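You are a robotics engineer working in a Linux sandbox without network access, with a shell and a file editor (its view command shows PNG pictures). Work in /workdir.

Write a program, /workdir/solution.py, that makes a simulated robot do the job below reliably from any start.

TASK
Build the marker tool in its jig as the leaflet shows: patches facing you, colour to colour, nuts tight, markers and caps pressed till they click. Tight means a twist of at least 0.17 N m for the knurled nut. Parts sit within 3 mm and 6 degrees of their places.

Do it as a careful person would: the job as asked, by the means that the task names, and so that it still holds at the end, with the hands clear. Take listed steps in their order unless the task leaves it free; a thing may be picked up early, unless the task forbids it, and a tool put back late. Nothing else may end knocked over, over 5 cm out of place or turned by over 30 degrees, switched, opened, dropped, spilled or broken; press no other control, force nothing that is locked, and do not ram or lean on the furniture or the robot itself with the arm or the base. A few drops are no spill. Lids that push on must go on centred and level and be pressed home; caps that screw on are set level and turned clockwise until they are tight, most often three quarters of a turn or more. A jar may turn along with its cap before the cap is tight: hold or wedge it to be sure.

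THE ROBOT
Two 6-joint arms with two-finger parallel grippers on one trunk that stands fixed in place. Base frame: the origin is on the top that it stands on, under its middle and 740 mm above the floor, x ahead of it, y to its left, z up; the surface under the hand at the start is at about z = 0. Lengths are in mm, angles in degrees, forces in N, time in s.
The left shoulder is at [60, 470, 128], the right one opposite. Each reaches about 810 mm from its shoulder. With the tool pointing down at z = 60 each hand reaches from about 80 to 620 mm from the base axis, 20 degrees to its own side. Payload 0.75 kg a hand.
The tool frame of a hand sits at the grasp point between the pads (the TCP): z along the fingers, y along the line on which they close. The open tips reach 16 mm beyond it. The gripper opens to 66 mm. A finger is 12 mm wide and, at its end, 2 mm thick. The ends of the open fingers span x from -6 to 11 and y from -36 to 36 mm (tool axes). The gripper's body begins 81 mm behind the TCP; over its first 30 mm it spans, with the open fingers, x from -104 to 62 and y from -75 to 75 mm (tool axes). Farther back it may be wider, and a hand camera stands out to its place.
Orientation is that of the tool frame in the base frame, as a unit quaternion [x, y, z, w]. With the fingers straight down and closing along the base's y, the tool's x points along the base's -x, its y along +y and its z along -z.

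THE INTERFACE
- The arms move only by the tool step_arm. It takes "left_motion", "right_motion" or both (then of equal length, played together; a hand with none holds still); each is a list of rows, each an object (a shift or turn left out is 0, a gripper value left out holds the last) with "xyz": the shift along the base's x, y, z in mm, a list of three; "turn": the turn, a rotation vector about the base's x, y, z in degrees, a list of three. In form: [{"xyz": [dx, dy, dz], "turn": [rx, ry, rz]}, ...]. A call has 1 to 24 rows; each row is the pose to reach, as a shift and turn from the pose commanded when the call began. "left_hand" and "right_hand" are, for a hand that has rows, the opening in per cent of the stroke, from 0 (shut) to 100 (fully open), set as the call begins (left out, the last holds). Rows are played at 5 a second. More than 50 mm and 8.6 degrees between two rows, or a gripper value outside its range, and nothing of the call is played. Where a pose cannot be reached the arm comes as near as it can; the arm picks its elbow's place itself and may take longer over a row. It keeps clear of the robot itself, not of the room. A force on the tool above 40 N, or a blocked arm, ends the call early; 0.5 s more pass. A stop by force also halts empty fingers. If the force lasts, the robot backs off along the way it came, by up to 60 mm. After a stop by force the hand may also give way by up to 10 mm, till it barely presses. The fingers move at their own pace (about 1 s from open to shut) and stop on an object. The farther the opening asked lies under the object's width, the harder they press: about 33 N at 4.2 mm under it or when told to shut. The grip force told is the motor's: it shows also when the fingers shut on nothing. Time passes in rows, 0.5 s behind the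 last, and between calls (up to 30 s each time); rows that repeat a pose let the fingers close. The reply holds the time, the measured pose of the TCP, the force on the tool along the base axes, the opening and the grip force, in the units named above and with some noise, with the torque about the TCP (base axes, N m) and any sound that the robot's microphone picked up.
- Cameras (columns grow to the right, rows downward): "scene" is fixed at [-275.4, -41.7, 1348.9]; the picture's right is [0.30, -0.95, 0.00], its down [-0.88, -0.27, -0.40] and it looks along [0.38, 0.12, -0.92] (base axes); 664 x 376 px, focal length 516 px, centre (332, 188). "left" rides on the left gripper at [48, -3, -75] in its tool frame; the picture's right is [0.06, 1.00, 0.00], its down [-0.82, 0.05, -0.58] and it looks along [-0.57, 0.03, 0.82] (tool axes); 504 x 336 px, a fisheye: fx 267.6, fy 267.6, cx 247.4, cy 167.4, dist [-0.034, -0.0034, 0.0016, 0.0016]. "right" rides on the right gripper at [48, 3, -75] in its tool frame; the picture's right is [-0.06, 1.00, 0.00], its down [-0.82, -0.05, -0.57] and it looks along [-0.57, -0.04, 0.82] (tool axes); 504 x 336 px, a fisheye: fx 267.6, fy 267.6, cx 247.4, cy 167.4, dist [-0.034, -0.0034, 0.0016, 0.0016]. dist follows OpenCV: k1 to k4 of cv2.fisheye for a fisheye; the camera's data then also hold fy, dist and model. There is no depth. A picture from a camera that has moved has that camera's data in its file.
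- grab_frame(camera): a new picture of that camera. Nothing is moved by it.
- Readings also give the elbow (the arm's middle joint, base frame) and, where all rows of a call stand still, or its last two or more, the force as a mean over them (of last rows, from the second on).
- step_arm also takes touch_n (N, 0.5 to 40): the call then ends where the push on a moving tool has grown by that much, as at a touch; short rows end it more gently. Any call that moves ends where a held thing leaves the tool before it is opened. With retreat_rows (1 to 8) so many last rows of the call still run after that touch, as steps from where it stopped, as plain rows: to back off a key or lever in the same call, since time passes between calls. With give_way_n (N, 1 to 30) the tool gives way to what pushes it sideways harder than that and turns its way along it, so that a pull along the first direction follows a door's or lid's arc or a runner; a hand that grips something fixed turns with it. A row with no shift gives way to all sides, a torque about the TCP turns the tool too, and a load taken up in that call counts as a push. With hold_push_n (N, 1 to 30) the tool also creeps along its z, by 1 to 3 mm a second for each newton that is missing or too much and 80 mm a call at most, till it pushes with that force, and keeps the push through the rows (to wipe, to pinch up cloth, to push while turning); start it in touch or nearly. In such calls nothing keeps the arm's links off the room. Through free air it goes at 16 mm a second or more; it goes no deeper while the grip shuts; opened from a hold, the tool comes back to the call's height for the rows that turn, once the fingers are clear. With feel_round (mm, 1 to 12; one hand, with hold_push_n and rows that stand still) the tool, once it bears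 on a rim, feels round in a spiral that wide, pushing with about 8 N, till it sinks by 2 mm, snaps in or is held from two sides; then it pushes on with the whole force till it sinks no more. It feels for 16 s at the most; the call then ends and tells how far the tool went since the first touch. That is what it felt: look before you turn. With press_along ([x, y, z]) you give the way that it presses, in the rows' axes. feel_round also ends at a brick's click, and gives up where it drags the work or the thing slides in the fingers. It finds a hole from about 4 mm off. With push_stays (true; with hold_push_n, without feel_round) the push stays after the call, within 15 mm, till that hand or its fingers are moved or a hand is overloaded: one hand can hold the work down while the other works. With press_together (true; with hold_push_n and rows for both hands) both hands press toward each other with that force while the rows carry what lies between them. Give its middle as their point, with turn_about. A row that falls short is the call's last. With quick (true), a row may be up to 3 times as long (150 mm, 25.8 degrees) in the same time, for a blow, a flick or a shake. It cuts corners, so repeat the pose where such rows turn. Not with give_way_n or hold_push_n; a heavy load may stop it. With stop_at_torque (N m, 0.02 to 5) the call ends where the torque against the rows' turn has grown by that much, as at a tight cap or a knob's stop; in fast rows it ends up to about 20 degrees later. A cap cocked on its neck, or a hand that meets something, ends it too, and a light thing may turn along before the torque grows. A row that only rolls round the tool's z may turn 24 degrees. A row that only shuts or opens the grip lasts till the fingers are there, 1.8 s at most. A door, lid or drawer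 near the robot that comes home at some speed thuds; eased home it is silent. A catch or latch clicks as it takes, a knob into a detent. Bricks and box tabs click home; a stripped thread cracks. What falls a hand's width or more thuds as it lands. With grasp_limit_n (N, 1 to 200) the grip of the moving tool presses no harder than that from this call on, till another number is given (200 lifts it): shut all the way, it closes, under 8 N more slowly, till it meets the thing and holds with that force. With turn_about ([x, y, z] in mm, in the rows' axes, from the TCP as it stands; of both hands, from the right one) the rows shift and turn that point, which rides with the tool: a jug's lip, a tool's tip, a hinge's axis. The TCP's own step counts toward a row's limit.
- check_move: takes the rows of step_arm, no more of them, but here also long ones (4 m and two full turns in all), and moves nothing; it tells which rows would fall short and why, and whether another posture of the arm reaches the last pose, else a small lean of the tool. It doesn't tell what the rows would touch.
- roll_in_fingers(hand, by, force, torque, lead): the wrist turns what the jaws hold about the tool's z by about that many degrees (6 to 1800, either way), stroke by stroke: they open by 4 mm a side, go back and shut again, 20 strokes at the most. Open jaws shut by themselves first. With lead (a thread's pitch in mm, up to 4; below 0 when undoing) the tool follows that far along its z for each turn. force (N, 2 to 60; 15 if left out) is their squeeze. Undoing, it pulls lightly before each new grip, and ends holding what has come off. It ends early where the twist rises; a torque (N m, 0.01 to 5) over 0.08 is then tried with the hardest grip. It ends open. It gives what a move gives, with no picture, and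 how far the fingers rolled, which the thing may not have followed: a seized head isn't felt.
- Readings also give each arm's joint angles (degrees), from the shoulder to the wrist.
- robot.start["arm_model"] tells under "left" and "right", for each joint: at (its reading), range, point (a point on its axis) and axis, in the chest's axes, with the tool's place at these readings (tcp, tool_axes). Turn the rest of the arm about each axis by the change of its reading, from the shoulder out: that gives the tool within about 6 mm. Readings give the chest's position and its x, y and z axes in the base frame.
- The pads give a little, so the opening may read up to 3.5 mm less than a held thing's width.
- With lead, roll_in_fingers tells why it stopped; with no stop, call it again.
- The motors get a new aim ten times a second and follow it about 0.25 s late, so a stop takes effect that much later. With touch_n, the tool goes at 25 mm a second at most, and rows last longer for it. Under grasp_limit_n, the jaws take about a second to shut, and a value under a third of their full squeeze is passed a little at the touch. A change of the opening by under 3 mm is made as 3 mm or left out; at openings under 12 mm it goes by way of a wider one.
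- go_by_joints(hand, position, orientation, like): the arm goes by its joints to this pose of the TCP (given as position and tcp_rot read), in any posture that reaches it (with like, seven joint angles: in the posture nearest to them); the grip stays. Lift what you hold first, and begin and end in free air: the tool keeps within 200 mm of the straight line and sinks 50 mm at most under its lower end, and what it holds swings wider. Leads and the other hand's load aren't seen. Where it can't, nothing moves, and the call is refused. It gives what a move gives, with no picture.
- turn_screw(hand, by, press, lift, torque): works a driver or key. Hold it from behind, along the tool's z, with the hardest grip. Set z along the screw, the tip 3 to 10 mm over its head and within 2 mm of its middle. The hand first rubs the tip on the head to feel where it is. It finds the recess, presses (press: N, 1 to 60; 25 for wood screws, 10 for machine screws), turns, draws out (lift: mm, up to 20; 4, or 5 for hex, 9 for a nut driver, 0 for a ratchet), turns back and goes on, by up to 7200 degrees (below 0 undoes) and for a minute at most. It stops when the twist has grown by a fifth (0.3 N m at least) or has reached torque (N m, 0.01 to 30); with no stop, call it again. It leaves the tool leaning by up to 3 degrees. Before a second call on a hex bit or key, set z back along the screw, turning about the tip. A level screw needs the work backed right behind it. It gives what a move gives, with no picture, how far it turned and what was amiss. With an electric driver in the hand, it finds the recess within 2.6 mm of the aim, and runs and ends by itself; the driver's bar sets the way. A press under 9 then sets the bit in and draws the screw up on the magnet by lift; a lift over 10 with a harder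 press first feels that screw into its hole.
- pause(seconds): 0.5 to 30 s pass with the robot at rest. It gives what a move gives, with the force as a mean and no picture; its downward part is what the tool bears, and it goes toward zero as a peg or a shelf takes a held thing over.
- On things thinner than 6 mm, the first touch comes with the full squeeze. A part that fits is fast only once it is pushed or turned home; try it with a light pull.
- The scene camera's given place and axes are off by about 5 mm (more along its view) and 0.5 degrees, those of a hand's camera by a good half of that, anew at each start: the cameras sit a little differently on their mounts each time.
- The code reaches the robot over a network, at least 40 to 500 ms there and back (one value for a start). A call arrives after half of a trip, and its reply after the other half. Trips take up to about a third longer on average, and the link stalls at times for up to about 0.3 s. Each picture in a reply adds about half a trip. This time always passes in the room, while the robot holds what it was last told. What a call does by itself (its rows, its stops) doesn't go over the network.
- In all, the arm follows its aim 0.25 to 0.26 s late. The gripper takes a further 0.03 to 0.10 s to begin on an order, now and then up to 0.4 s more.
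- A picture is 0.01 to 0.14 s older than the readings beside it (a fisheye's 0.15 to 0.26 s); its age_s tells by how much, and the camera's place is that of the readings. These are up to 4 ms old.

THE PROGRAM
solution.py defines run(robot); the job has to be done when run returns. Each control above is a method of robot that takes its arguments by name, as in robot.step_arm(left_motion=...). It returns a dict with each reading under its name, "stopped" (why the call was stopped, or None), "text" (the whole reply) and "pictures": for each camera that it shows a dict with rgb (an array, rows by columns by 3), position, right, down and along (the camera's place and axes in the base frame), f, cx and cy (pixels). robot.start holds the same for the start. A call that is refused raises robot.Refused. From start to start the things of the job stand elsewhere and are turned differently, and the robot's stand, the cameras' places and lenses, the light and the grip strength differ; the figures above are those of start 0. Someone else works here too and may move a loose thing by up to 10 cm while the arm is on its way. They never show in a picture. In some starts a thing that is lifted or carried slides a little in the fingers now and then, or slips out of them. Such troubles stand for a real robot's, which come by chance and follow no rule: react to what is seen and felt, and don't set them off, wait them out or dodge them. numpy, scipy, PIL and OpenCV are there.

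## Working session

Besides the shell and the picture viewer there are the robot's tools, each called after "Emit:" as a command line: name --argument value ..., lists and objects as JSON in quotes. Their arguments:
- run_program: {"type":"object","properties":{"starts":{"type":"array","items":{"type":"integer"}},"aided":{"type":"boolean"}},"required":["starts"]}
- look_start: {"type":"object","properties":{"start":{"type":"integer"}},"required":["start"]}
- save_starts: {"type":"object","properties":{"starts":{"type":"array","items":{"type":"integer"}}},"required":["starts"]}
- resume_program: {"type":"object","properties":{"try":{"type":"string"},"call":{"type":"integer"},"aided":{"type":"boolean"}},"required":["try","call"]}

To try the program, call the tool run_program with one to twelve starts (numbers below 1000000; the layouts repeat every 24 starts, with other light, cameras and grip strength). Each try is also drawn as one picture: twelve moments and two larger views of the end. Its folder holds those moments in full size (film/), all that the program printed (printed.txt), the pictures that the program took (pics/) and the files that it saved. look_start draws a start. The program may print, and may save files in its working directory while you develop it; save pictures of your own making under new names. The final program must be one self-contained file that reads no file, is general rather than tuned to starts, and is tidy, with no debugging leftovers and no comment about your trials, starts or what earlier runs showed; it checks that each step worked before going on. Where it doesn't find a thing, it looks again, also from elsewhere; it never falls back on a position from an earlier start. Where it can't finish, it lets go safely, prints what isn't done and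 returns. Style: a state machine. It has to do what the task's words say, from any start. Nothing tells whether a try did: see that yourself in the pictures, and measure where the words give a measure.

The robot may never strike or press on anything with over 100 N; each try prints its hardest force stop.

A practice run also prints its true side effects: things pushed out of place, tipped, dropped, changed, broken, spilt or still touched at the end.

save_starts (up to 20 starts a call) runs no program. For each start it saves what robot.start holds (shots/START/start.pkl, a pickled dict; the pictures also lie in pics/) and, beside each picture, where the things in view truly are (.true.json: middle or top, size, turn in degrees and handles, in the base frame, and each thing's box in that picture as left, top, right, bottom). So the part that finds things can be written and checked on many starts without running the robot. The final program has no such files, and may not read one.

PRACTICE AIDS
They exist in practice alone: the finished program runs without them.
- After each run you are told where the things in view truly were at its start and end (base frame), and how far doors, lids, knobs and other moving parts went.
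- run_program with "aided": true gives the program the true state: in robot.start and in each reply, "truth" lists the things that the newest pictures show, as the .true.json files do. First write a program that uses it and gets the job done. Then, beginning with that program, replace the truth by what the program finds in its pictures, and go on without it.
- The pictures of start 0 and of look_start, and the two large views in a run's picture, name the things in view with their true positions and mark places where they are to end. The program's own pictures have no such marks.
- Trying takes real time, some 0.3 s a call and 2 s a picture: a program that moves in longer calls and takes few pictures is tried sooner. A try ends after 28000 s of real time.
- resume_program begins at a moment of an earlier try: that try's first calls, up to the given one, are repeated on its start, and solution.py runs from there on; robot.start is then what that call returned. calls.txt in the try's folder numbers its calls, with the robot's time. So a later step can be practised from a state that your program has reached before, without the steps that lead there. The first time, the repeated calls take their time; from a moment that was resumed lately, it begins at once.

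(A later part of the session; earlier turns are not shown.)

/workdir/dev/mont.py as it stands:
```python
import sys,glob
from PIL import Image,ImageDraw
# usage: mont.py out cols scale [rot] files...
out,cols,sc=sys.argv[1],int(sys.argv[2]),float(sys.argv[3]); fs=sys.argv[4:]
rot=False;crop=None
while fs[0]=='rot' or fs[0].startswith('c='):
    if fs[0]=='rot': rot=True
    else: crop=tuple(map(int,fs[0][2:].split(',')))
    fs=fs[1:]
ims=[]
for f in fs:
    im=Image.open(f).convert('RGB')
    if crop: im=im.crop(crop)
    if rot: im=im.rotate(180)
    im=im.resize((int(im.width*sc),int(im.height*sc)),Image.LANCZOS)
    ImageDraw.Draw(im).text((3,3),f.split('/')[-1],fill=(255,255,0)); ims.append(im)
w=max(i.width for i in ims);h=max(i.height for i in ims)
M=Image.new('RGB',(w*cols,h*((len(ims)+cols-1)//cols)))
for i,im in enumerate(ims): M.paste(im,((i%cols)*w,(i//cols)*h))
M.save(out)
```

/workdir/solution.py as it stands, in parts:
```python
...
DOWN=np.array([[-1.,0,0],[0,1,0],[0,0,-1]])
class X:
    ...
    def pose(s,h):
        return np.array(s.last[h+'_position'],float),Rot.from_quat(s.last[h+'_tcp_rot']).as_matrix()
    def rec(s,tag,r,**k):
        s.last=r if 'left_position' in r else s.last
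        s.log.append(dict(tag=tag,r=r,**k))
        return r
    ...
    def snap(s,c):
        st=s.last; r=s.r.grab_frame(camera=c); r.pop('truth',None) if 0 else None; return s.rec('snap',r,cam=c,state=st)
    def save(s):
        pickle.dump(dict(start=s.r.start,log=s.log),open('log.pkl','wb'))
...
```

View /workdir/v/a.png

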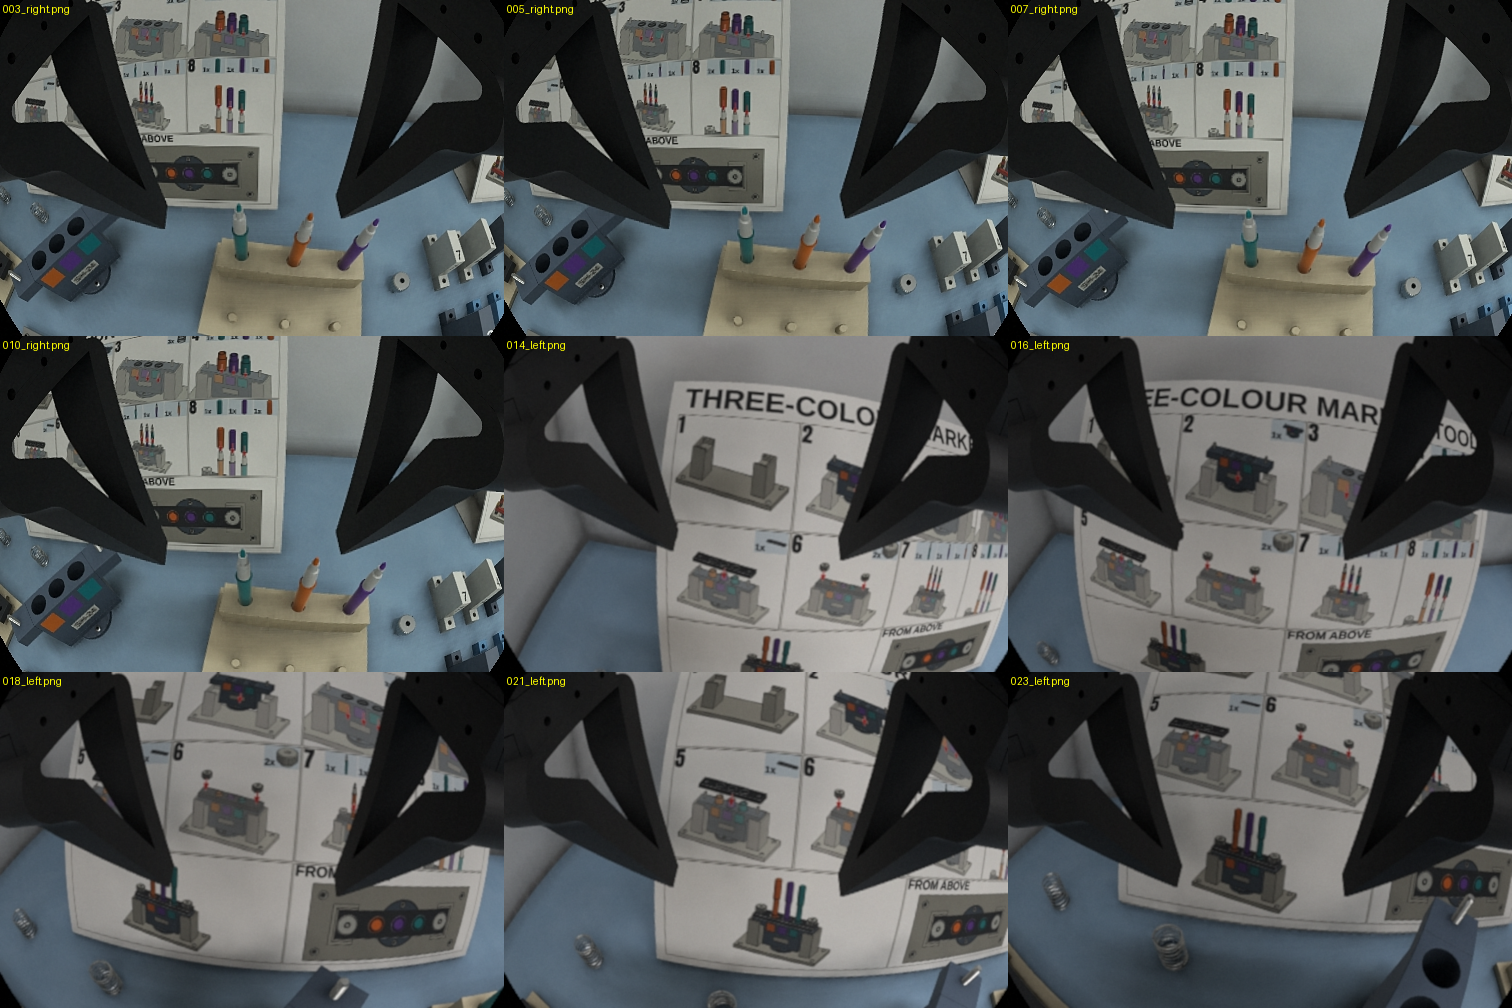

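```bash
cd /workdir; python3 - <<'EOF'
import pickle,numpy as np,cv2
for s in range(24):
    d=pickle.load(open(f'shots/{s}/start.pkl','rb'))
    o=[]
    for c in('left','right'):
        p=d['pictures'][c]; g=cv2.cvtColor(p['rgb'],cv2.COLOR_RGB2GRAY).astype(np.float32)
        gx=np.hypot(cv2.Sobel(g,-1,1,0),cv2.Sobel(g,-1,0,1)); l=np.abs(cv2.Laplacian(g,-1))
        m=gx>np.percentile(gx,97)
        from scipy.spatial.transform import Rotation as Rot
        R=Rot.from_quat(d[c+'_tcp_rot']).as_matrix()
        o.append(f"{c} f{p['f']} {p['cx']} {p['cy']} sharp {l[m].mean()/gx[m].mean():.3f} mean {g.mean():.0f} {(R.T@(p['position']-d[c+'_position'])).round(1)} {(R.T@p['along']).round(3)}")
    print(s,*o)
print(p['dist'])
EOF
python3 dev/mont.py v/a.png 3 1 rot shots/{1,2,3,5,7,9,10,11,12}/pics/000_left.png
```

```text
0 left f267.6 247.4 167.4 sharp 0.070 mean 90 [ 48.3  -2.3 -76.5] [-0.575  0.034  0.817] right f267.6 247.4 167.4 sharp 0.198 mean 95 [ 46.6   2.5 -75.1] [-0.575 -0.036  0.818]
1 left f267.6 247.4 167.4 sharp 0.128 mean 69 [ 48.2  -3.  -77. ] [-0.573  0.035  0.819] right f267.6 247.4 167.4 sharp 0.126 mean 95 [ 46.7   3.8 -75.2] [-0.573 -0.034  0.819]
2 left f267.6 247.4 167.4 sharp 0.065 mean 75 [ 47.6  -2.3 -76.1] [-0.573  0.035  0.819] right f267.6 247.4 167.4 sharp 0.189 mean 79 [ 47.7   1.9 -75.1] [-0.573 -0.033  0.819]
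3 left f267.6 247.4 167.4 sharp 0.111 mean 80 [ 47.2  -2.9 -76.3] [-0.574  0.035  0.818] right f267.6 247.4 167.4 sharp 0.071 mean 75 [ 48.5   3.3 -75. ] [-0.574 -0.034  0.818]
4 left f267.6 247.4 167.4 sharp 0.067 mean 74 [ 47.7  -2.  -76.8] [-0.574  0.034  0.818] right f267.6 247.4 167.4 sharp 0.053 mean 73 [ 47.3   2.  -75.2] [-0.575 -0.036  0.817]
5 left f267.6 247.4 167.4 sharp 0.130 mean 69 [ 48.   -3.2 -76.6] [-0.575  0.035  0.818] right f267.6 247.4 167.4 sharp 0.112 mean 83 [ 47.4   3.8 -75.3] [-0.575 -0.035  0.818]
6 left f267.6 247.4 167.4 sharp 0.099 mean 72 [ 47.2  -2.4 -76.7] [-0.572  0.035  0.819] right f267.6 247.4 167.4 sharp 0.141 mean 85 [ 47.9   1.4 -75.1] [-0.574 -0.034  0.818]
7 left f267.6 247.4 167.4 sharp 0.075 mean 78 [ 47.4  -2.  -77. ] [-0.574  0.032  0.818] right f267.6 247.4 167.4 sharp 0.147 mean 79 [ 47.2   1.8 -75. ] [-0.574 -0.037  0.818]
8 left f267.6 247.4 167.4 sharp 0.124 mean 80 [ 46.7  -2.6 -76.3] [-0.573  0.033  0.819] right f267.6 247.4 167.4 sharp 0.055 mean 72 [ 48.2   2.5 -75. ] [-0.574 -0.034  0.818]
9 left f267.6 247.4 167.4 sharp 0.120 mean 76 [ 47.5  -2.6 -76.3] [-0.573  0.036  0.819] right f267.6 247.4 167.4 sharp 0.161 mean 73 [ 48.    2.1 -75.1] [-0.572 -0.034  0.82 ]
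10 left f267.6 247.4 167.4 sharp 0.062 mean 72 [ 47.1  -2.5 -76.4] [-0.575  0.034  0.818] right f267.6 247.4 167.4 sharp 0.120 mean 89 [ 48.1   2.2 -75.4] [-0.575 -0.035  0.817]
11 left f267.6 247.4 167.4 sharp 0.107 mean 82 [ 47.9  -3.2 -76.5] [-0.574  0.033  0.818] right f267.6 247.4 167.4 sharp 0.078 mean 90 [ 47.4   3.8 -75.1] [-0.572 -0.034  0.819]
12 left f267.6 247.4 167.4 sharp 0.140 mean 70 [ 47.5  -3.2 -76.2] [-0.575  0.033  0.817] right f267.6 247.4 167.4 sharp 0.105 mean 88 [ 47.8   3.6 -74.9] [-0.575 -0.034  0.818]
13 left f267.6 247.4 167.4 sharp 0.077 mean 78 [ 47.7  -3.4 -76.3] [-0.573  0.033  0.819] right f267.6 247.4 167.4 sharp 0.097 mean 94 [ 47.1   3.3 -75.3] [-0.573 -0.036  0.819]
14 left f267.6 247.4 167.4 sharp 0.065 mean 88 [ 47.6  -2.2 -76.5] [-0.574  0.035  0.818] right f267.6 247.4 167.4 sharp 0.087 mean 92 [ 47.5   1.8 -75.3] [-0.573 -0.034  0.819]
15 left f267.6 247.4 167.4 sharp 0.143 mean 96 [ 47.   -2.4 -76.3] [-0.573  0.035  0.819] right f267.6 247.4 167.4 sharp 0.124 mean 118 [ 47.7   2.  -75.1] [-0.573 -0.033  0.819]
16 left f267.6 247.4 167.4 sharp 0.118 mean 66 [ 47.9  -3.4 -76.5] [-0.575  0.034  0.817] right f267.6 247.4 167.4 sharp 0.107 mean 71 [ 47.1   3.7 -75.1] [-0.575 -0.034  0.818]
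17 left f267.6 247.4 167.4 sharp 0.080 mean 91 [ 47.2  -2.2 -76.6] [-0.573  0.032  0.819] right f267.6 247.4 167.4 sharp 0.064 mean 98 [ 47.8   2.1 -74.9] [-0.574 -0.035  0.818]
18 left f267.6 247.4 167.4 sharp 0.064 mean 71 [ 48.   -3.  -76.8] [-0.572  0.036  0.819] right f267.6 247.4 167.4 sharp 0.122 mean 74 [ 47.    3.6 -75.1] [-0.574 -0.033  0.818]
19 left f267.6 247.4 167.4 sharp 0.161 mean 68 [ 47.2  -3.  -77. ] [-0.575  0.033  0.818] right f267.6 247.4 167.4 sharp 0.151 mean 83 [ 48.4   3.2 -75.1] [-0.574 -0.035  0.818]
20 left f267.6 247.4 167.4 sharp 0.055 mean 75 [ 47.8  -3.  -76.4] [-0.574  0.034  0.818] right f267.6 247.4 167.4 sharp 0.120 mean 78 [ 46.8   2.6 -75. ] [-0.575 -0.034  0.817]
21 left f267.6 247.4 167.4 sharp 0.055 mean 76 [ 48.1  -2.6 -76.3] [-0.575  0.033  0.817] right f267.6 247.4 167.4 sharp 0.059 mean 94 [ 46.7   2.4 -75.2] [-0.574 -0.035  0.818]
22 left f267.6 247.4 167.4 sharp 0.110 mean 66 [ 47.1  -3.  -76.5] [-0.572  0.034  0.82 ] right f267.6 247.4 167.4 sharp 0.083 mean 69 [ 48.2   2.7 -75.1] [-0.572 -0.035  0.819]
23 left f267.6 247.4 167.4 sharp 0.066 mean 69 [ 47.5  -3.5 -76.7] [-0.573  0.034  0.819] right f267.6 247.4 167.4 sharp 0.147 mean 82 [ 47.7   4.  -75.5] [-0.572 -0.035  0.819]
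[-0.034  -0.0034  0.0016  0.0016]
```

View /workdir/v/a.png

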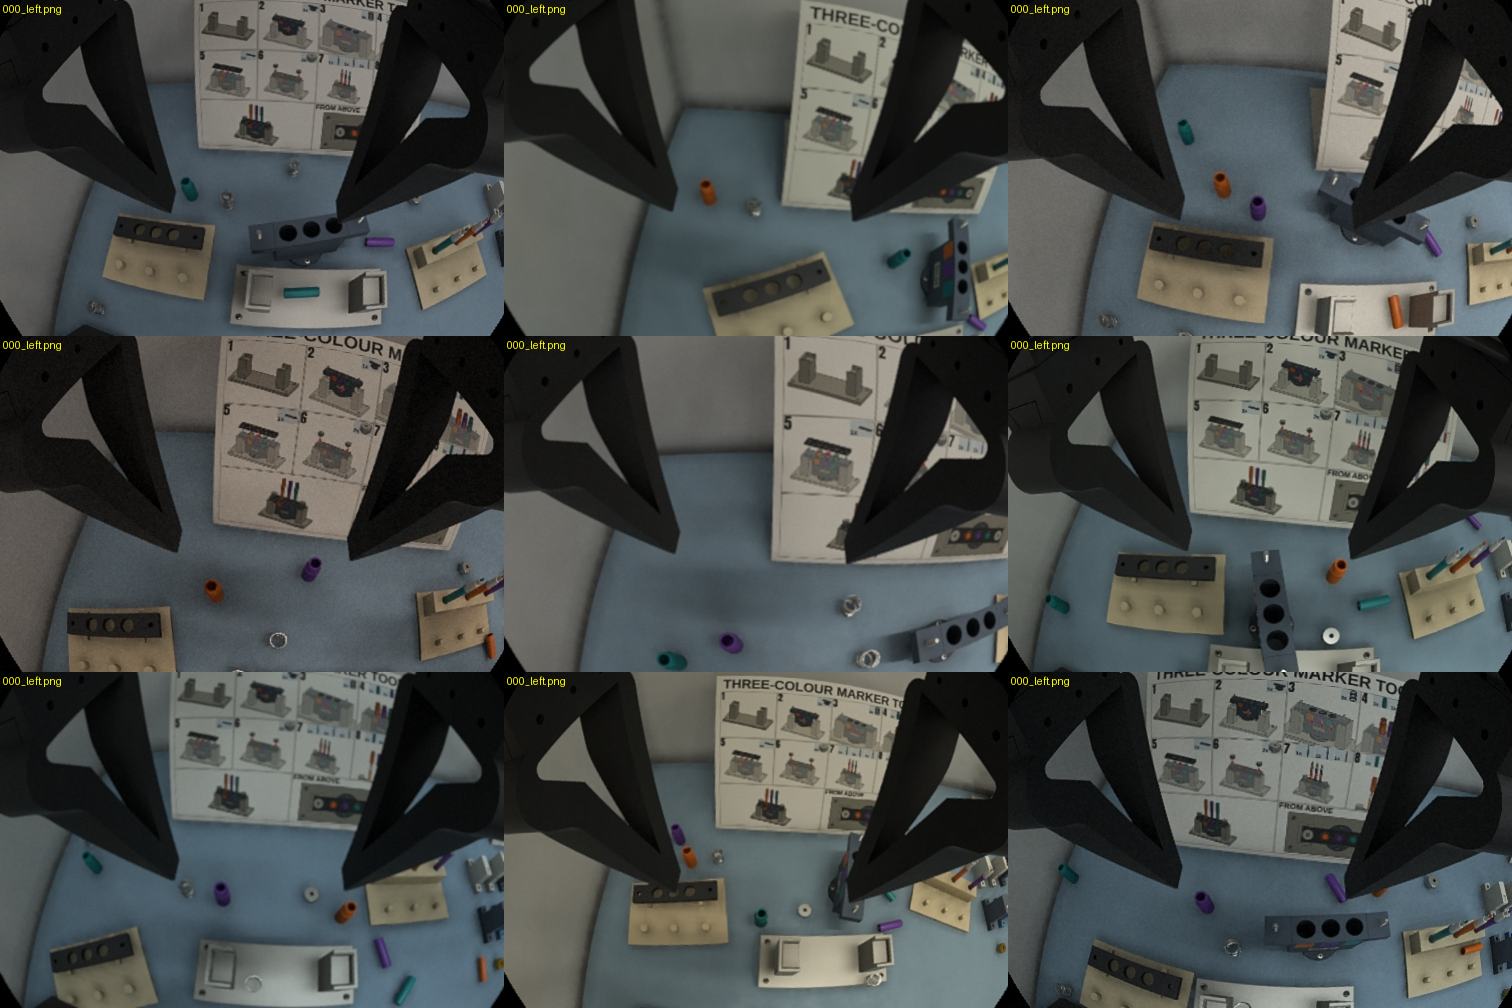

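```bash
cd /workdir/dev; cat > kin0.py <<'EOF'
SH={'left':np.array([60.,470,127.8]),'right':np.array([60.,-470,127.8])}
SG={'left':-1.,'right':1.}
L1,L2,L3,OFF=305.94,300.,200.,math.radians(11.31)
LIM=np.array([[-175,175],[-104,70],[2,178],[-175,175],[-105,126],[-175,175.]])
def rx(a): c,s=math.cos(a),math.sin(a); return np.array([[1,0,0],[0,c,-s],[0,s,c]])
def ry(a): c,s=math.cos(a),math.sin(a); return np.array([[c,0,s],[0,1,0],[-s,0,c]])
def rz(a): c,s=math.cos(a),math.sin(a); return np.array([[c,-s,0],[s,c,0],[0,0,1]])
TOOL=np.array([[0,0,1.],[0,1,0],[-1,0,0]])
def fk(h,q,full=False):
    q=np.radians(q); g=SG[h]
    R1=rz(g*q[0]); R2=R1@ry(q[1]); e=SH[h]+R2@np.array([60.,0,300])
    R3=R2@ry(q[2]-math.pi/2); w=e+R3[:,0]*L2
    R4=R3@rx(g*q[3]); R5=R4@ry(q[4]); R6=R5@rx(g*q[5])
    p=w+R6[:,0]*L3
    if full: return p,R6@TOOL,[SH[h],SH[h],e,w,w,w],[g*R1[:,2],R1[:,1],R1[:,1],g*R3[:,0],R4[:,1],g*R5[:,0]]
    return p,R6@TOOL
def ik(h,p,R):
    g=SG[h]; w=np.asarray(p)-R[:,2]*L3-SH[h]
    a=math.atan2(w[1],w[0]); r=math.hypot(w[0],w[1]); d=math.hypot(r,w[2])
    if d>L1+L2-1 or d<30: return None
    up=math.atan2(w[2],r)+math.acos((L1*L1+d*d-L2*L2)/(2*L1*d))
    q2=math.pi/2-up-OFF; q3=math.pi-math.acos((L1*L1+L2*L2-d*d)/(2*L1*L2))+OFF
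    M=(rz(a)@ry(q2+q3-math.pi/2)).T@R@TOOL.T
    q5=math.acos(max(-1,min(1,M[0,0]))); q4=math.atan2(M[1,0],-M[2,0]); q6=math.atan2(M[0,1],M[0,2])
    return np.degrees([g*a,q2,q3,g*q4,q5,g*q6])
def okq(q,m=4): return q is not None and np.all(q>LIM[:,0]+m) and np.all(q<LIM[:,1]-m) and q[2]>22
def jq(r,h): return np.delete(np.array(r[h+'_joint angles'],float),2)
EOF
cat xlib.py kin0.py > lib0.py; python3 - <<'EOF'
from lib0 import *
for f in ['004_start0','005_start0']:
  d=pickle.load(open(f'../runs/{f}/log.pkl','rb'))
  for e in d['log'][::3]:
    r=e['r']
    if 'left_position' not in r: continue
    for h in('left','right'):
        p,R=fk(h,jq(r,h)); R2=Rot.from_quat(r[h+'_tcp_rot']).as_matrix()
        print(h,(p-r[h+'_position']).round(1),Rot.from_matrix(R@R2.T).as_rotvec(degrees=True).round(2),(ik(h,p,R)-jq(r,h)).round(2))
EOF
```

```text
left [ 0.2 -0.3 -0.9] [ 0.01  0.03 -0.1 ] [ 0.  0. -0. -0.  0.  0.]
right [ 0.5  0.3 -0.4] [0.02 0.03 0.  ] [ 0. -0. -0.  0.  0.  0.]Traceback (most recent call last):
  File "<stdin>", line 9, in <module>
TypeError: unsupported operand type(s) for -: 'NoneType' and 'float'
```

```bash
cd /workdir/dev; python3 - <<'EOF'
from lib0 import *
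for f in ['004_start0','005_start0']:
  d=pickle.load(open(f'../runs/{f}/log.pkl','rb'))
  for e in d['log'][::4]:
    r=e['r']
    if 'left_position' not in r: continue
    for h in('left','right'):
        p,R=fk(h,jq(r,h)); R2=Rot.from_quat(r[h+'_tcp_rot']).as_matrix()
        print(h,jq(r,h),(p-r[h+'_position']).round(1),Rot.from_matrix(R@R2.T).as_rotvec(degrees=True).round(2))
EOF
cat > e2.py <<'EOF'
def campose(x,h,c,t,roll=0):
    c=np.array(c,float); a=np.array(t,float)-c; a/=np.linalg.norm(a)
    az=math.atan2(a[1],a[0])
    rt=np.array([-math.sin(az),math.cos(az),0])
    Rc=np.c_[rt,np.cross(a,rt),a]@rz(math.radians(roll))
    R=Rot.from_matrix(Rc@x.mount[h][1].T).as_matrix()
    return c-R@x.mount[h][0],R
def jmove(x,h,p,R,hold=3):
    q0=ik(h,*x.cmd[h]); q1=ik(h,p,R)
    n=max(2,int(np.abs(q1-q0).max()/4.0)+1)
    path=[fk(h,q0+(q1-q0)*(i+1)/n) for i in range(n)]
    path[-1]=(p,R); path+=[path[-1]]*hold
    while path:
        part,path=path[:24],path[24:]
        p0,R0=x.cmd[h]
        rows=[dict(xyz=(a-p0).tolist(),turn=Rot.from_matrix(B@R0.T).as_rotvec(degrees=True).tolist()) for a,B in part]
        r=x.r.step_arm(**{h+'_motion':rows}); x.rec('move',r,hand=h,cmd=part[-1]); x.cmd[h]=part[-1]
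        if r['stopped'] or 'out of reach' in r['text']:
            print('STOP',r['stopped'],[l for l in r['text'].split('\n') if 'reach' in l]); x.cmd[h]=x.pose(h); return
def clearpath(h,q0,q1):
    P=[fk(h,q0+(q1-q0)*t) for t in np.linspace(0,1,20)]
    for (a,A),(b,B) in zip(P,P[1:]):
        pass
    n=max(2,int(np.abs(q1-q0).max()/4.0)+1)
    Q=[fk(h,q0+(q1-q0)*i/n) for i in range(n+1)]
    for (a,A),(b,B) in zip(Q,Q[1:]):
        if np.linalg.norm(a-b)>48 or Rot.from_matrix(A@B.T).magnitude()>math.radians(8.4): return False
    for p,R in P:
        for v in ([0,0,16],[62,0,-60],[-104,0,-85],[0,75,-81],[0,-75,-81]):
            z=p+R@v
            if z[2]<150 or z[0]>490 or z[1]>600 or np.hypot(z[0],z[1])<130: return False
    return True
def run(robot):
    x=X(robot); rng=np.random.default_rng(1)
    for h,N in (('left',60),('right',25)):
        k=0
        while k<N:
            t=np.array([rng.uniform(200,420),rng.uniform(80,420) if h=='left' else rng.uniform(-100,220),30])
            az=math.radians(rng.uniform(-130,50) if h=='left' else rng.uniform(-10,110)); el=math.radians(rng.uniform(20,85)); d=rng.uniform(200,380)
            c=t-d*np.array([math.cos(az)*math.cos(el),math.sin(az)*math.cos(el),-math.sin(el)])
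            p,R=campose(x,h,c,t,rng.uniform(-30,30))
            q=ik(h,p,R)
            if not okq(q) or q[4]<15 or abs(q[3])>70: continue
            q0=ik(h,*x.cmd[h])
            if np.abs(q-q0).max()>70 or not clearpath(h,q0,q): continue
            jmove(x,h,p,R); x.snap(h); k+=1
        if h=='left': jmove(x,h,np.array([330,480,300.]),DOWN); x.snap('scene')
    x.save()
EOF
cat lib0.py e2.py > ../solution.py
```

```text
left [ 36.2 -10.6  82.    0.  109.2  36.1] [ 0.2 -0.3 -0.9] [ 0.01  0.03 -0.1 ]
right [ 4.370e+01 -5.500e+00  8.580e+01  1.000e-01  1.006e+02  4.360e+01] [ 0.5  0.3 -0.4] [0.02 0.03 0.  ]
left [ 43.6  49.5  13.4 -15.9  99.4  35. ] [ 0.5  0.  -0.5] [ 0.02 -0.01 -0.02]
right [ 43.5  -5.7  86.1   0.2 100.7  43.5] [ 0.2  0.6 -0.8] [-0.04  0.02  0.04]
left [ 13.    2.3 104.6  -6.   52.   12.1] [ 0.3 -0.1 -0.5] [0.07 0.04 0.03]
right [ 43.5  -5.9  86.2   0.2 100.8  43.5] [-0.3  0.5 -0.2] [-0.04  0.02  0.04]
left [ 17.3 -20.7 101.    0.  100.9  17.1] [ 0.1 -0.1  0.1] [ 0.01  0.   -0.09]
right [6.310e+01 4.020e+01 2.450e+01 1.000e-01 1.161e+02 6.300e+01] [-0.2  0.3 -1.2] [-0.1  -0.02  0.03]
left [ 38.9  16.5  68.9 -14.7  76.5  36.5] [ 0.2 -0.6 -1.2] [-0.02  0.07 -0.17]
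right [43.7 -6.2 88.2 -0.2 98.8 43.9] [-0.2  0.  -0.5] [-0.01  0.1  -0.  ]
left [ 30.4   2.1 103.2 -13.8  56.4  32.6] [ 0.7 -0.2 -0.1] [-0.03  0.03  0.01]
right [43.7 -6.3 88.2 -0.2 98.8 43.9] [ 0.2  0.5 -0. ] [0.06 0.03 0.11]
```

Emit:
run_program --starts '[19]' --aided true

```text
start 19: the simulator could not run this start; take another
```

```bash
ls /workdir/runs
```

```text
002_start1
004_start0
005_start0
006_start19
```

```bash
cd /workdir; ls -la runs/006_start19; ls runs/006_start19/pics | grep png | tr '\n' ' '; tail -3 runs/006_start19/calls.txt runs/006_start19/printed.txt; ls -la --time-style=full-iso runs/006_start19/pics | tail -3; ps aux | head -20
```

```text
total 36
drwxr-xr-x 4 agent agent  4096 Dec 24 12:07 .
drwxr-xr-x 6 agent agent  4096 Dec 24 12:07 ..
drwxr-xr-x 2 agent agent 12288 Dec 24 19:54 .link
drwxr-xr-x 2 agent agent  4096 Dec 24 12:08 pics
-rw-r--r-- 1 agent agent   544 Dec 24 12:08 printed.txt
-rw-r--r-- 1 agent agent  6468 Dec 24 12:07 solution.py
000_left.png 000_right.png 000_scene.png 002_left.png 005_left.png 007_left.png 010_left.png 012_left.png 015_left.png 017_left.png 020_left.png 022_left.png 025_left.png 027_left.png 030_left.png 032_left.png 035_left.png 037_left.png 040_left.png 042_left.png 045_left.png 047_left.png 050_left.png 052_left.png 055_left.png 057_left.png 060_left.png 062_left.png 065_left.png 067_left.png 070_left.png 072_left.png 075_left.png 077_left.png 080_left.png 082_left.png 085_left.png 087_left.png 090_left.png 092_left.png 094_left.png 097_left.png 099_left.png 102_left.png 104_left.png 106_left.png 109_left.png 111_left.png 113_left.png 115_left.png 118_left.png 120_left.png 122_left.png 125_left.png 127_left.png 129_left.png 132_left.png 134_left.png 136_left.png 139_left.png 141_left.png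 143_left.png 145_left.png 149_scene.png -rw-r--r-- 1 agent agent 277424 1970-01-01 00:00:00.000000000 +0000 145_left.png
-rw-r--r-- 1 agent agent    197 1970-01-01 00:00:00.000000000 +0000 149_scene.json
-rw-r--r-- 1 agent agent 357301 1970-01-01 00:00:00.000000000 +0000 149_scene.png
USER       PID %CPU %MEM    VSZ   RSS TTY      STAT START   TIME COMMAND
root         1  0.3  0.3  65048 12696 ?        S<Ll 11:59   1:47 /process_api --firecracker-init --addr 0.0.0.0:2024 --max-ws-buffer-size 32768 --block-local-connections --log-vsock-port 5002 --control-vsock-port 5001 --listen-vsock-port 2024 --tcp-readiness-only --auth-required
root         2  0.0  0.0      0     0 ?        S    11:59   0:00 [kthreadd]
root         3  0.0  0.0      0     0 ?        S    11:59   0:00 [pool_workqueue_release]
root         4  0.0  0.0      0     0 ?        I<   11:59   0:00 [kworker/R-rcu_gp]
root         5  0.0  0.0      0     0 ?        I<   11:59   0:00 [kworker/R-sync_wq]
root         6  0.0  0.0      0     0 ?        I<   11:59   0:00 [kworker/R-kvfree_rcu_reclaim]
root         7  0.0  0.0      0     0 ?        I<   11:59   0:00 [kworker/R-slub_flushwq]
root         8  0.0  0.0      0     0 ?        I<   11:59   0:00 [kworker/R-netns]
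root        10  0.0  0.0      0     0 ?        I<   11:59   0:00 [kworker/0:0H-kblockd]
root        11  0.0  0.0      0     0 ?        I    11:59   0:03 [kworker/0:1-events]
root        13  0.0  0.0      0     0 ?        I<   11:59   0:00 [kworker/R-mm_percpu_wq]
root        14  0.0  0.0      0     0 ?        S    11:59   0:00 [ksoftirqd/0]
root        15  0.0  0.0      0     0 ?        I    11:59   0:01 [rcu_preempt]
root        16  0.0  0.0      0     0 ?        S    11:59   0:00 [rcu_exp_par_gp_kthread_worker/0]
root        17  0.0  0.0      0     0 ?        S    11:59   0:00 [rcu_exp_gp_kthread_worker]
root        18  0.0  0.0      0     0 ?        S    11:59   0:00 [migration/0]
root        19  0.0  0.0      0     0 ?        I<   11:59   0:00 [kworker/R-vmap_drain]
root        20  0.0  0.0      0     0 ?        I<   11:59   0:00 [kworker/R-vmap_drain_helpers]
root        21  0.0  0.0      0     0 ?        S    11:59   0:00 [cpuhp/0]tail: option used in invalid context -- 3
```

```bash
cd /workdir; cat runs/006_start19/printed.txt; rm -rf runs/006_start19/.link
cat > dev/wd.py <<'EOF'
import threading as _th, os as _os, sys as _sys, time as _time, faulthandler as _fh
def _watch(limit):
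    def f():
        _time.sleep(limit); print('WATCHDOG'); _sys.stdout.flush(); _fh.dump_traceback(); _os._exit(3)
    _th.Thread(target=f,daemon=True).start()
EOF
F=$(ls runs/006_start19/pics/*_left.png); python3 dev/mont.py v/a.png 5 0.62 rot $(echo $F | cut -d' ' -f2-26)
```

```text
STOP stopped in row 11 (left hand): the arm was blocked (upper arm on something outside); the commanded pose is now the measured one []
STOP stopped in row 16 (left hand): the arm was blocked (upper arm on something outside); the commanded pose is now the measured one []
STOP stopped in row 12 (left hand): the arm was blocked (upper arm on something outside); the commanded pose is now the measured one []
STOP stopped in row 14 (left hand): the arm was blocked (upper arm on something outside); the commanded pose is now the measured one []
```

View /workdir/v/a.png

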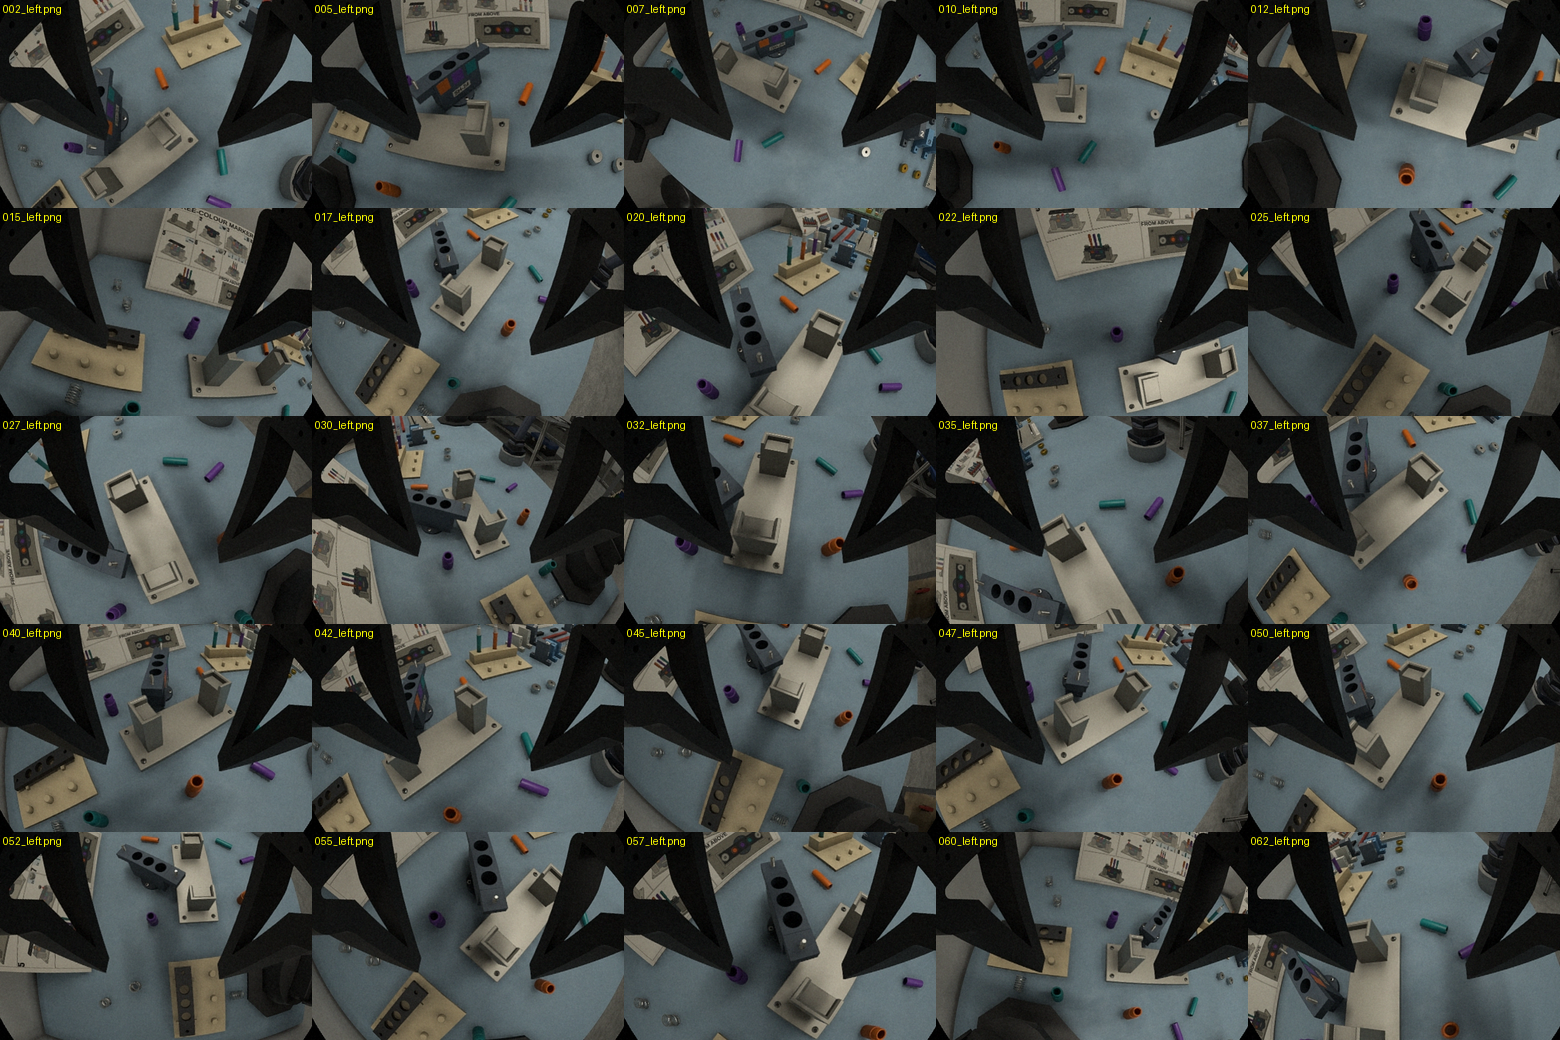

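```bash
cd /workdir/dev; cat > cam0.py <<'EOF'
import numpy as np, cv2, json, glob
F0,CX,CY,KD=267.6,247.4,167.4,np.array([-0.034,-0.0034,0.0016,0.0016])
def fproj(P):
    r=np.hypot(P[...,0],P[...,1])+1e-9; t=np.arctan2(r,P[...,2]); t2=t*t
    d=t*(1+t2*(KD[0]+t2*(KD[1]+t2*(KD[2]+t2*KD[3]))))*F0/r
    return np.stack([CX+d*P[...,0],CY+d*P[...,1]],-1)
def fray(uv):
    uv=np.asarray(uv,float); x=(uv[...,0]-CX)/F0; y=(uv[...,1]-CY)/F0; d=np.hypot(x,y)+1e-12; t=d.copy()
    for _ in range(8):
        t2=t*t; t=d/(1+t2*(KD[0]+t2*(KD[1]+t2*(KD[2]+t2*KD[3]))))
    s=np.sin(t)/d
    return np.stack([x*s,y*s,np.cos(t)],-1)
def loadpic(f):
    j=json.load(open(f[:-4]+'.json')); im=cv2.imread(f)[...,::-1].copy()
    R=np.c_[j['right'],j['down'],j['along']]; U,_,V=np.linalg.svd(R)
    return im,np.array(j['position']),U@V
EOF
cat > ba.py <<'EOF'
import sys,pickle
from cam0 import *
from scipy.spatial.transform import Rotation as Rot
from scipy.optimize import least_squares
from scipy.sparse import lil_matrix
fs=sorted(glob.glob(sys.argv[1])); D=[loadpic(f) for f in fs]
G=np.array([cv2.cvtColor(d[0],cv2.COLOR_RGB2GRAY) for d in D]); mask=(np.percentile(G,85,axis=0)>45).astype(np.uint8); mask=cv2.erode(mask,np.ones((9,9)))
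sift=cv2.SIFT_create(contrastThreshold=0.015)
K=[]
for g in G:
    k,d=sift.detectAndCompute(g,mask); d=np.sqrt(d/d.sum(1,keepdims=True))
    K.append((np.array([p.pt for p in k])-0.25,d))
print([len(k[0]) for k in K][:10])
par={}
def find(a):
    while par.setdefault(a,a)!=a: a=par[a]
    return a
nm=0
for i in range(len(D)):
  for j in range(i):
    S=K[i][1]@K[j][1].T; b=S.argmax(1); s=np.sort(S,1); d1=np.sqrt(np.maximum(2-2*s[:,-1],0)); d2=np.sqrt(2-2*s[:,-2])
    m=(d1<0.8*d2)&(S.argmax(0)[b]==np.arange(len(b))); a=np.where(m)[0]; b=b[m]
    ra=fray(K[i][0][a]); rb=fray(K[j][0][b])
    wa=ra@D[i][2].T; wb=rb@D[j][2].T; n=np.cross(wa,wb); t=D[j][1]-D[i][1]
    nn=(n*n).sum(1)+1e-9; la=(np.cross(t,wb)*n).sum(1)/nn; lb=(np.cross(t,wa)*n).sum(1)/nn
    gap=np.abs(n@t)/np.sqrt(nn); P=D[i][1]+wa*la[:,None]
    m=(la>80)&(lb>80)&(gap<0.07*np.maximum(la,lb))&(P[:,2]>-80)&(P[:,2]<330)&(la<900)
    if m.sum()<12: continue
    a,b,ra,rb=a[m],b[m],ra[m],rb[m]
    E,inl=cv2.findEssentialMat(ra[:,:2]/ra[:,2:],rb[:,:2]/rb[:,2:],np.eye(3),cv2.RANSAC,0.999,0.004)
    if inl is None or inl.sum()<10: continue
    for u,v in zip(a[inl[:,0]>0],b[inl[:,0]>0]): par[find((i,u))]=find((j,v)); nm+=1
T={}
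for k in list(par): T.setdefault(find(k),[]).append(k)
T=[t for t in T.values() if len(t)>=3 and len({i for i,_ in t})==len(t)]
print(nm,len(T),sum(map(len,T)))
C=np.array([d[1] for d in D]); R=np.array([d[2] for d in D])
obs=[(i,n,*K[i][0][u]) for n,t in enumerate(T) for i,u in t]; obs=np.array(obs); I=obs[:,0].astype(int); J=obs[:,1].astype(int); UV=obs[:,2:]
W=np.einsum('nij,nj->ni',R[I],fray(UV)); A=np.zeros((len(T),3,3)); B=np.zeros((len(T),3)); M=np.eye(3)-W[:,:,None]*W[:,None]
np.add.at(A,J,M); np.add.at(B,J,np.einsum('nij,nj->ni',M,C[I])); P=np.linalg.solve(A+1e-6*np.eye(3),B[...,None])[...,0]
N=len(D); x=np.zeros((N,6))
def res(x,P):
    Rr=Rot.from_rotvec(x[:,3:]).as_matrix()@R
    return fproj(np.einsum('nji,nj->ni',Rr[I],P[J]-(C+x[:,:3])[I]))-UV
for it,sc in enumerate([8]*4+[3]*4+[1]*6+[0.6]*10):
    r=res(x,P); w=1/(1+(r*r).sum(1)/sc**2)**(1 if it<8 else 2)
    Jc=np.stack([(res(x+np.eye(6)[k]*1e-5,P)-r)/1e-5 for k in range(6)],-1); Jp=np.stack([(res(x,P+np.eye(3)[k]*1e-4)-r)/1e-4 for k in range(3)],-1)
    pr=np.array([1/15.]*3+[1/0.08]*3)**2*0.1
    U=np.zeros((N,6,6)); np.add.at(U,I,w[:,None,None]*Jc.transpose(0,2,1)@Jc); U+=np.diag(pr)
    V=np.zeros((len(T),3,3)); np.add.at(V,J,w[:,None,None]*Jp.transpose(0,2,1)@Jp); V+=1e-4*np.eye(3)
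    Wm=np.zeros((N,len(T),6,3)); Wm[I,J]=w[:,None,None]*Jc.transpose(0,2,1)@Jp
    gc=np.zeros((N,6)); np.add.at(gc,I,w[:,None]*np.einsum('nij,ni->nj',Jc,r)); gc+=pr*x
    gp=np.zeros((len(T),3)); np.add.at(gp,J,w[:,None]*np.einsum('nij,ni->nj',Jp,r))
    Vi=np.linalg.inv(V); Y=(Wm@Vi[None]).transpose(0,2,1,3).reshape(N*6,-1); Wf=Wm.transpose(0,2,1,3).reshape(N*6,-1)
    S=-Y@Wf.T
    for i in range(N): S[i*6:i*6+6,i*6:i*6+6]+=U[i]
    dx=-np.linalg.solve(S,gc.ravel()-Y@gp.ravel()); dp=-np.einsum('nij,nj->ni',Vi,gp+(Wf.T@dx).reshape(-1,3))
    x+=dx.reshape(N,6); P+=dp
e=np.hypot(*res(x,P).T); print('med',np.median(e),(e<1.5).mean())
cnt=np.bincount(I[e<1.5],minlength=N)
for i in range(N): print(fs[i][-12:-9],cnt[i],x[i,:3].round(1),np.degrees(x[i,3:]).round(2)) if i%4==0 else 0
pickle.dump(dict(fs=fs,C=C+x[:,:3],R=Rot.from_rotvec(x[:,3:]).as_matrix()@R,C0=C,R0=R,P=P,cnt=cnt,I=I,J=J,UV=UV,e=e),open(sys.argv[2],'wb'))
EOF
time timeout 500 python3 ba.py '../runs/006_start19/pics/*_left.png' ba19.pkl
```

```text
[499, 748, 769, 599, 523, 412, 781, 737, 876, 609]
32017 1410 7851
med 0.2956127321377048 0.7942937205451535
000 61 [ 3.4  2.9 -0.3] [ 0.03 -0.31  0.63]
010 85 [-3.8  6.7  0.8] [-0.25  0.6   0.87]
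020 155 [-1.2 -4.1  2.3] [-0.47  0.27  0.79]
030 79 [-5.3 -8.6 -0.3] [ 0.4  -0.15  0.76]
040 126 [1.9 1.  4. ] [-0.88 -0.04  1.37]
050 140 [-0.4 -1.1  2. ] [-0.72 -0.02  0.62]
060 153 [5.7 5.3 3.7] [-0.12  0.37  0.92]
070 150 [ 4.  -1.9  0.6] [0.6  0.   0.72]
080 140 [-4.8 -5.7  2.8] [-0.49  0.32  0.73]
090 103 [ 2.5 -3.3 -1.8] [ 0.83 -0.43  0.67]
099 56 [-8.9 -5.1 -3.4] [-0.54 -0.57  0.43]
109 211 [3.4 1.8 3.8] [-0.7   0.21  0.99]
118 79 [-0.3  5.3 -1.3] [0.58 0.05 0.63]
127 84 [ 4.4  0.1 -1.1] [ 0.26 -0.77  0.25]
136 60 [-1.1  3.5 -2.2] [0.64 0.74 0.89]
145 85 [-1.9  3.1  1.9] [-1.21  0.25  0.48]
real	0m29.215s
user	0m52.013s
sys	0m0.774s
```

```bash
cd /workdir/dev; cat > fitk.py <<'EOF'
from lib0 import *
from scipy.optimize import least_squares
np.set_printoptions(suppress=True,linewidth=170,precision=2)
B=pickle.load(open('ba19.pkl','rb')); h='left'
def mount(h):
    s=1 if h=='left' else -1
    Rm=np.c_[[0.0608*s,0.998,0],[-0.8177,0.0498*s,-0.5736],[-0.5725,0.0349*s,0.8192]]
    U,_,V=np.linalg.svd(Rm); return np.array([47.6,-2.8*s,-76.5 if s>0 else -75.1]),U@V
mp,mR=mount(h)
ok=B['cnt']>45; C,R,C0,R0=[B[k][ok] for k in('C','R','C0','R0')]
Q=np.array([ik(h,c-r@mR.T@mp,r@mR.T) for c,r in zip(C0,R0)])
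def torques(q):
    p,Rt,pts,ax=fk(h,q,True); e=pts[2]; w=pts[3]
    ms=[(1,0.8,(pts[1]+e)/2),(2,0.75,(e+w)/2),(4,0.15,w+Rt[:,2]*30),(5,0.75,w+Rt@[-15,0,100])]
    return np.array([sum(np.cross(c-pts[j],[0,0,-9.81e-3*m])@ax[j] for k,m,c in ms if k>=j) for j in range(6)])
T=np.array([torques(q) for q in Q]); print(T.min(0),T.max(0))
def model(x,mode):
    off,k,b=x[13:19],x[19:25],x[25:31]
    dq=off+(k*T if mode>0 else 0)+(b*np.tanh(T/0.05) if mode>1 else 0)+0*T
    out=[]
    S=Rot.from_rotvec(x[3:6],degrees=True).as_matrix(); M=Rot.from_rotvec(x[10:13],degrees=True).as_matrix()
    for q,d,c,r in zip(Q,dq,C,R):
        p,Rt=fk(h,q+d); cc=p+Rt@(mp+x[7:10]); rr=Rt@mR@M
        ct=(S@(c-[300,250,0]))*(1+x[6]/100)+[300,250,0]+x[:3]
        out.append(np.r_[Rt.T@(ct-cc),Rot.from_matrix(rr.T@S@r).as_rotvec(degrees=True)])
    return np.array(out)
for mode in(0,1,2):
    pr=np.r_[[1e-3]*7,[.3]*3,[2]*3,[.3]*18]
    f=lambda x:np.r_[(model(x,mode)*[1,1,1,4,4,4]).ravel(),x*pr]
    s=least_squares(f,np.zeros(31),loss='soft_l1'); x=s.x; r=model(x,mode)
    print(mode,'rms',np.sqrt((r*r).mean(0)),'mad',1.48*np.median(abs(r),0)); print(' sim',x[:7],'mount',x[7:13]); print(' off',x[13:19],'k',x[19:25],'b',x[25:31])
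S=Rot.from_rotvec(x[3:6],degrees=True).as_matrix(); M=Rot.from_rotvec(x[10:13],degrees=True).as_matrix()
tr=lambda c:((c-[300,250,0])@S.T)*(1+x[6]/100)+[300,250,0]+x[:3]
P=tr(B['P']); n=np.bincount(B['J'][B['e']<1],minlength=len(P)); P=P[n>=6]
print(np.histogram(P[:,2],np.arange(-20,40,2)))
DQ=[]
for q,c,r in zip(Q,C,R):
    Rt=S@r@(mR@M).T; DQ.append(ik(h,tr(c)-Rt@(mp+x[7:10]),Rt)-q)
DQ=np.array(DQ)
import matplotlib; matplotlib.use('Agg'); import matplotlib.pyplot as plt
fig,a=plt.subplots(3,6,figsize=(16,8)); dQ=np.r_[np.zeros((1,6)),np.diff(Q,axis=0)]
for j in range(6): a[0,j].plot(T[:,j],DQ[:,j],'.'); a[1,j].plot(Q[:,j],DQ[:,j],'.'); a[2,j].plot(dQ[:,j],DQ[:,j],'.')
plt.tight_layout(); plt.savefig('../v/a.png',dpi=80)
EOF
timeout 500 python3 fitk.py
```

```text
[ 0.   -0.67  3.43 -0.2  -0.29 -0.03] [0.   7.4  4.08 0.24 0.35 0.03]
0 rms [0.44 0.47 0.58 0.1  0.1  0.09] mad [0.39 0.37 0.52 0.08 0.05 0.04]
 sim [13.81 -3.33 -7.79 -0.12 -0.85  1.42  0.82] mount [-6.46  3.25  3.95  0.    0.07 -0.05]
 off [ 0.    0.15 -0.07 -0.09 -1.05  2.07] k [0. 0. 0. 0. 0. 0.] b [0. 0. 0. 0. 0. 0.]
1 rms [0.42 0.45 0.53 0.09 0.1  0.1 ] mad [0.35 0.35 0.39 0.07 0.06 0.04]
 sim [13.99 -3.8  -7.   -0.18 -0.87  1.39  0.82] mount [-6.41  3.28  3.46 -0.02  0.08 -0.04]
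 off [ 0.    0.25 -0.19 -0.05 -1.07  2.04] k [-0.   -0.02  0.02 -0.11 -0.4   0.19] b [0. 0. 0. 0. 0. 0.]
2 rms [0.41 0.45 0.55 0.09 0.1  0.1 ] mad [0.37 0.34 0.38 0.07 0.05 0.04]
 sim [13.97 -3.82 -6.91 -0.19 -0.87  1.39  0.81] mount [-6.4   3.29  3.4  -0.02  0.08 -0.04]
 off [ 0.    0.32 -0.09 -0.05 -1.07  2.04] k [ 0.   -0.02  0.02 -0.12 -0.26  0.02] b [ 0.   -0.08 -0.09  0.   -0.03  0.01]
(array([ 0,  0,  0,  0,  0,  0,  0,  0,  0,  0,  1,  1,  2,  8, 12, 23, 14, 13,  3,  4,  1,  2,  4,  6,  1,  4,  3,  0,  3]), array([-20, -18, -16, -14, -12, -10,  -8,  -6,  -4,  -2,   0,   2,   4,   6,   8,  10,  12,  14,  16,  18,  20,  22,  24,  26,  28,  30,  32,  34,  36,  38]))Traceback (most recent call last):
  File "/workdir/dev/fitk.py", line 40, in <module>
    import matplotlib; matplotlib.use('Agg'); import matplotlib.pyplot as plt
    ^^^^^^^^^^^^^^^^^
ModuleNotFoundError: No module named 'matplotlib'
```

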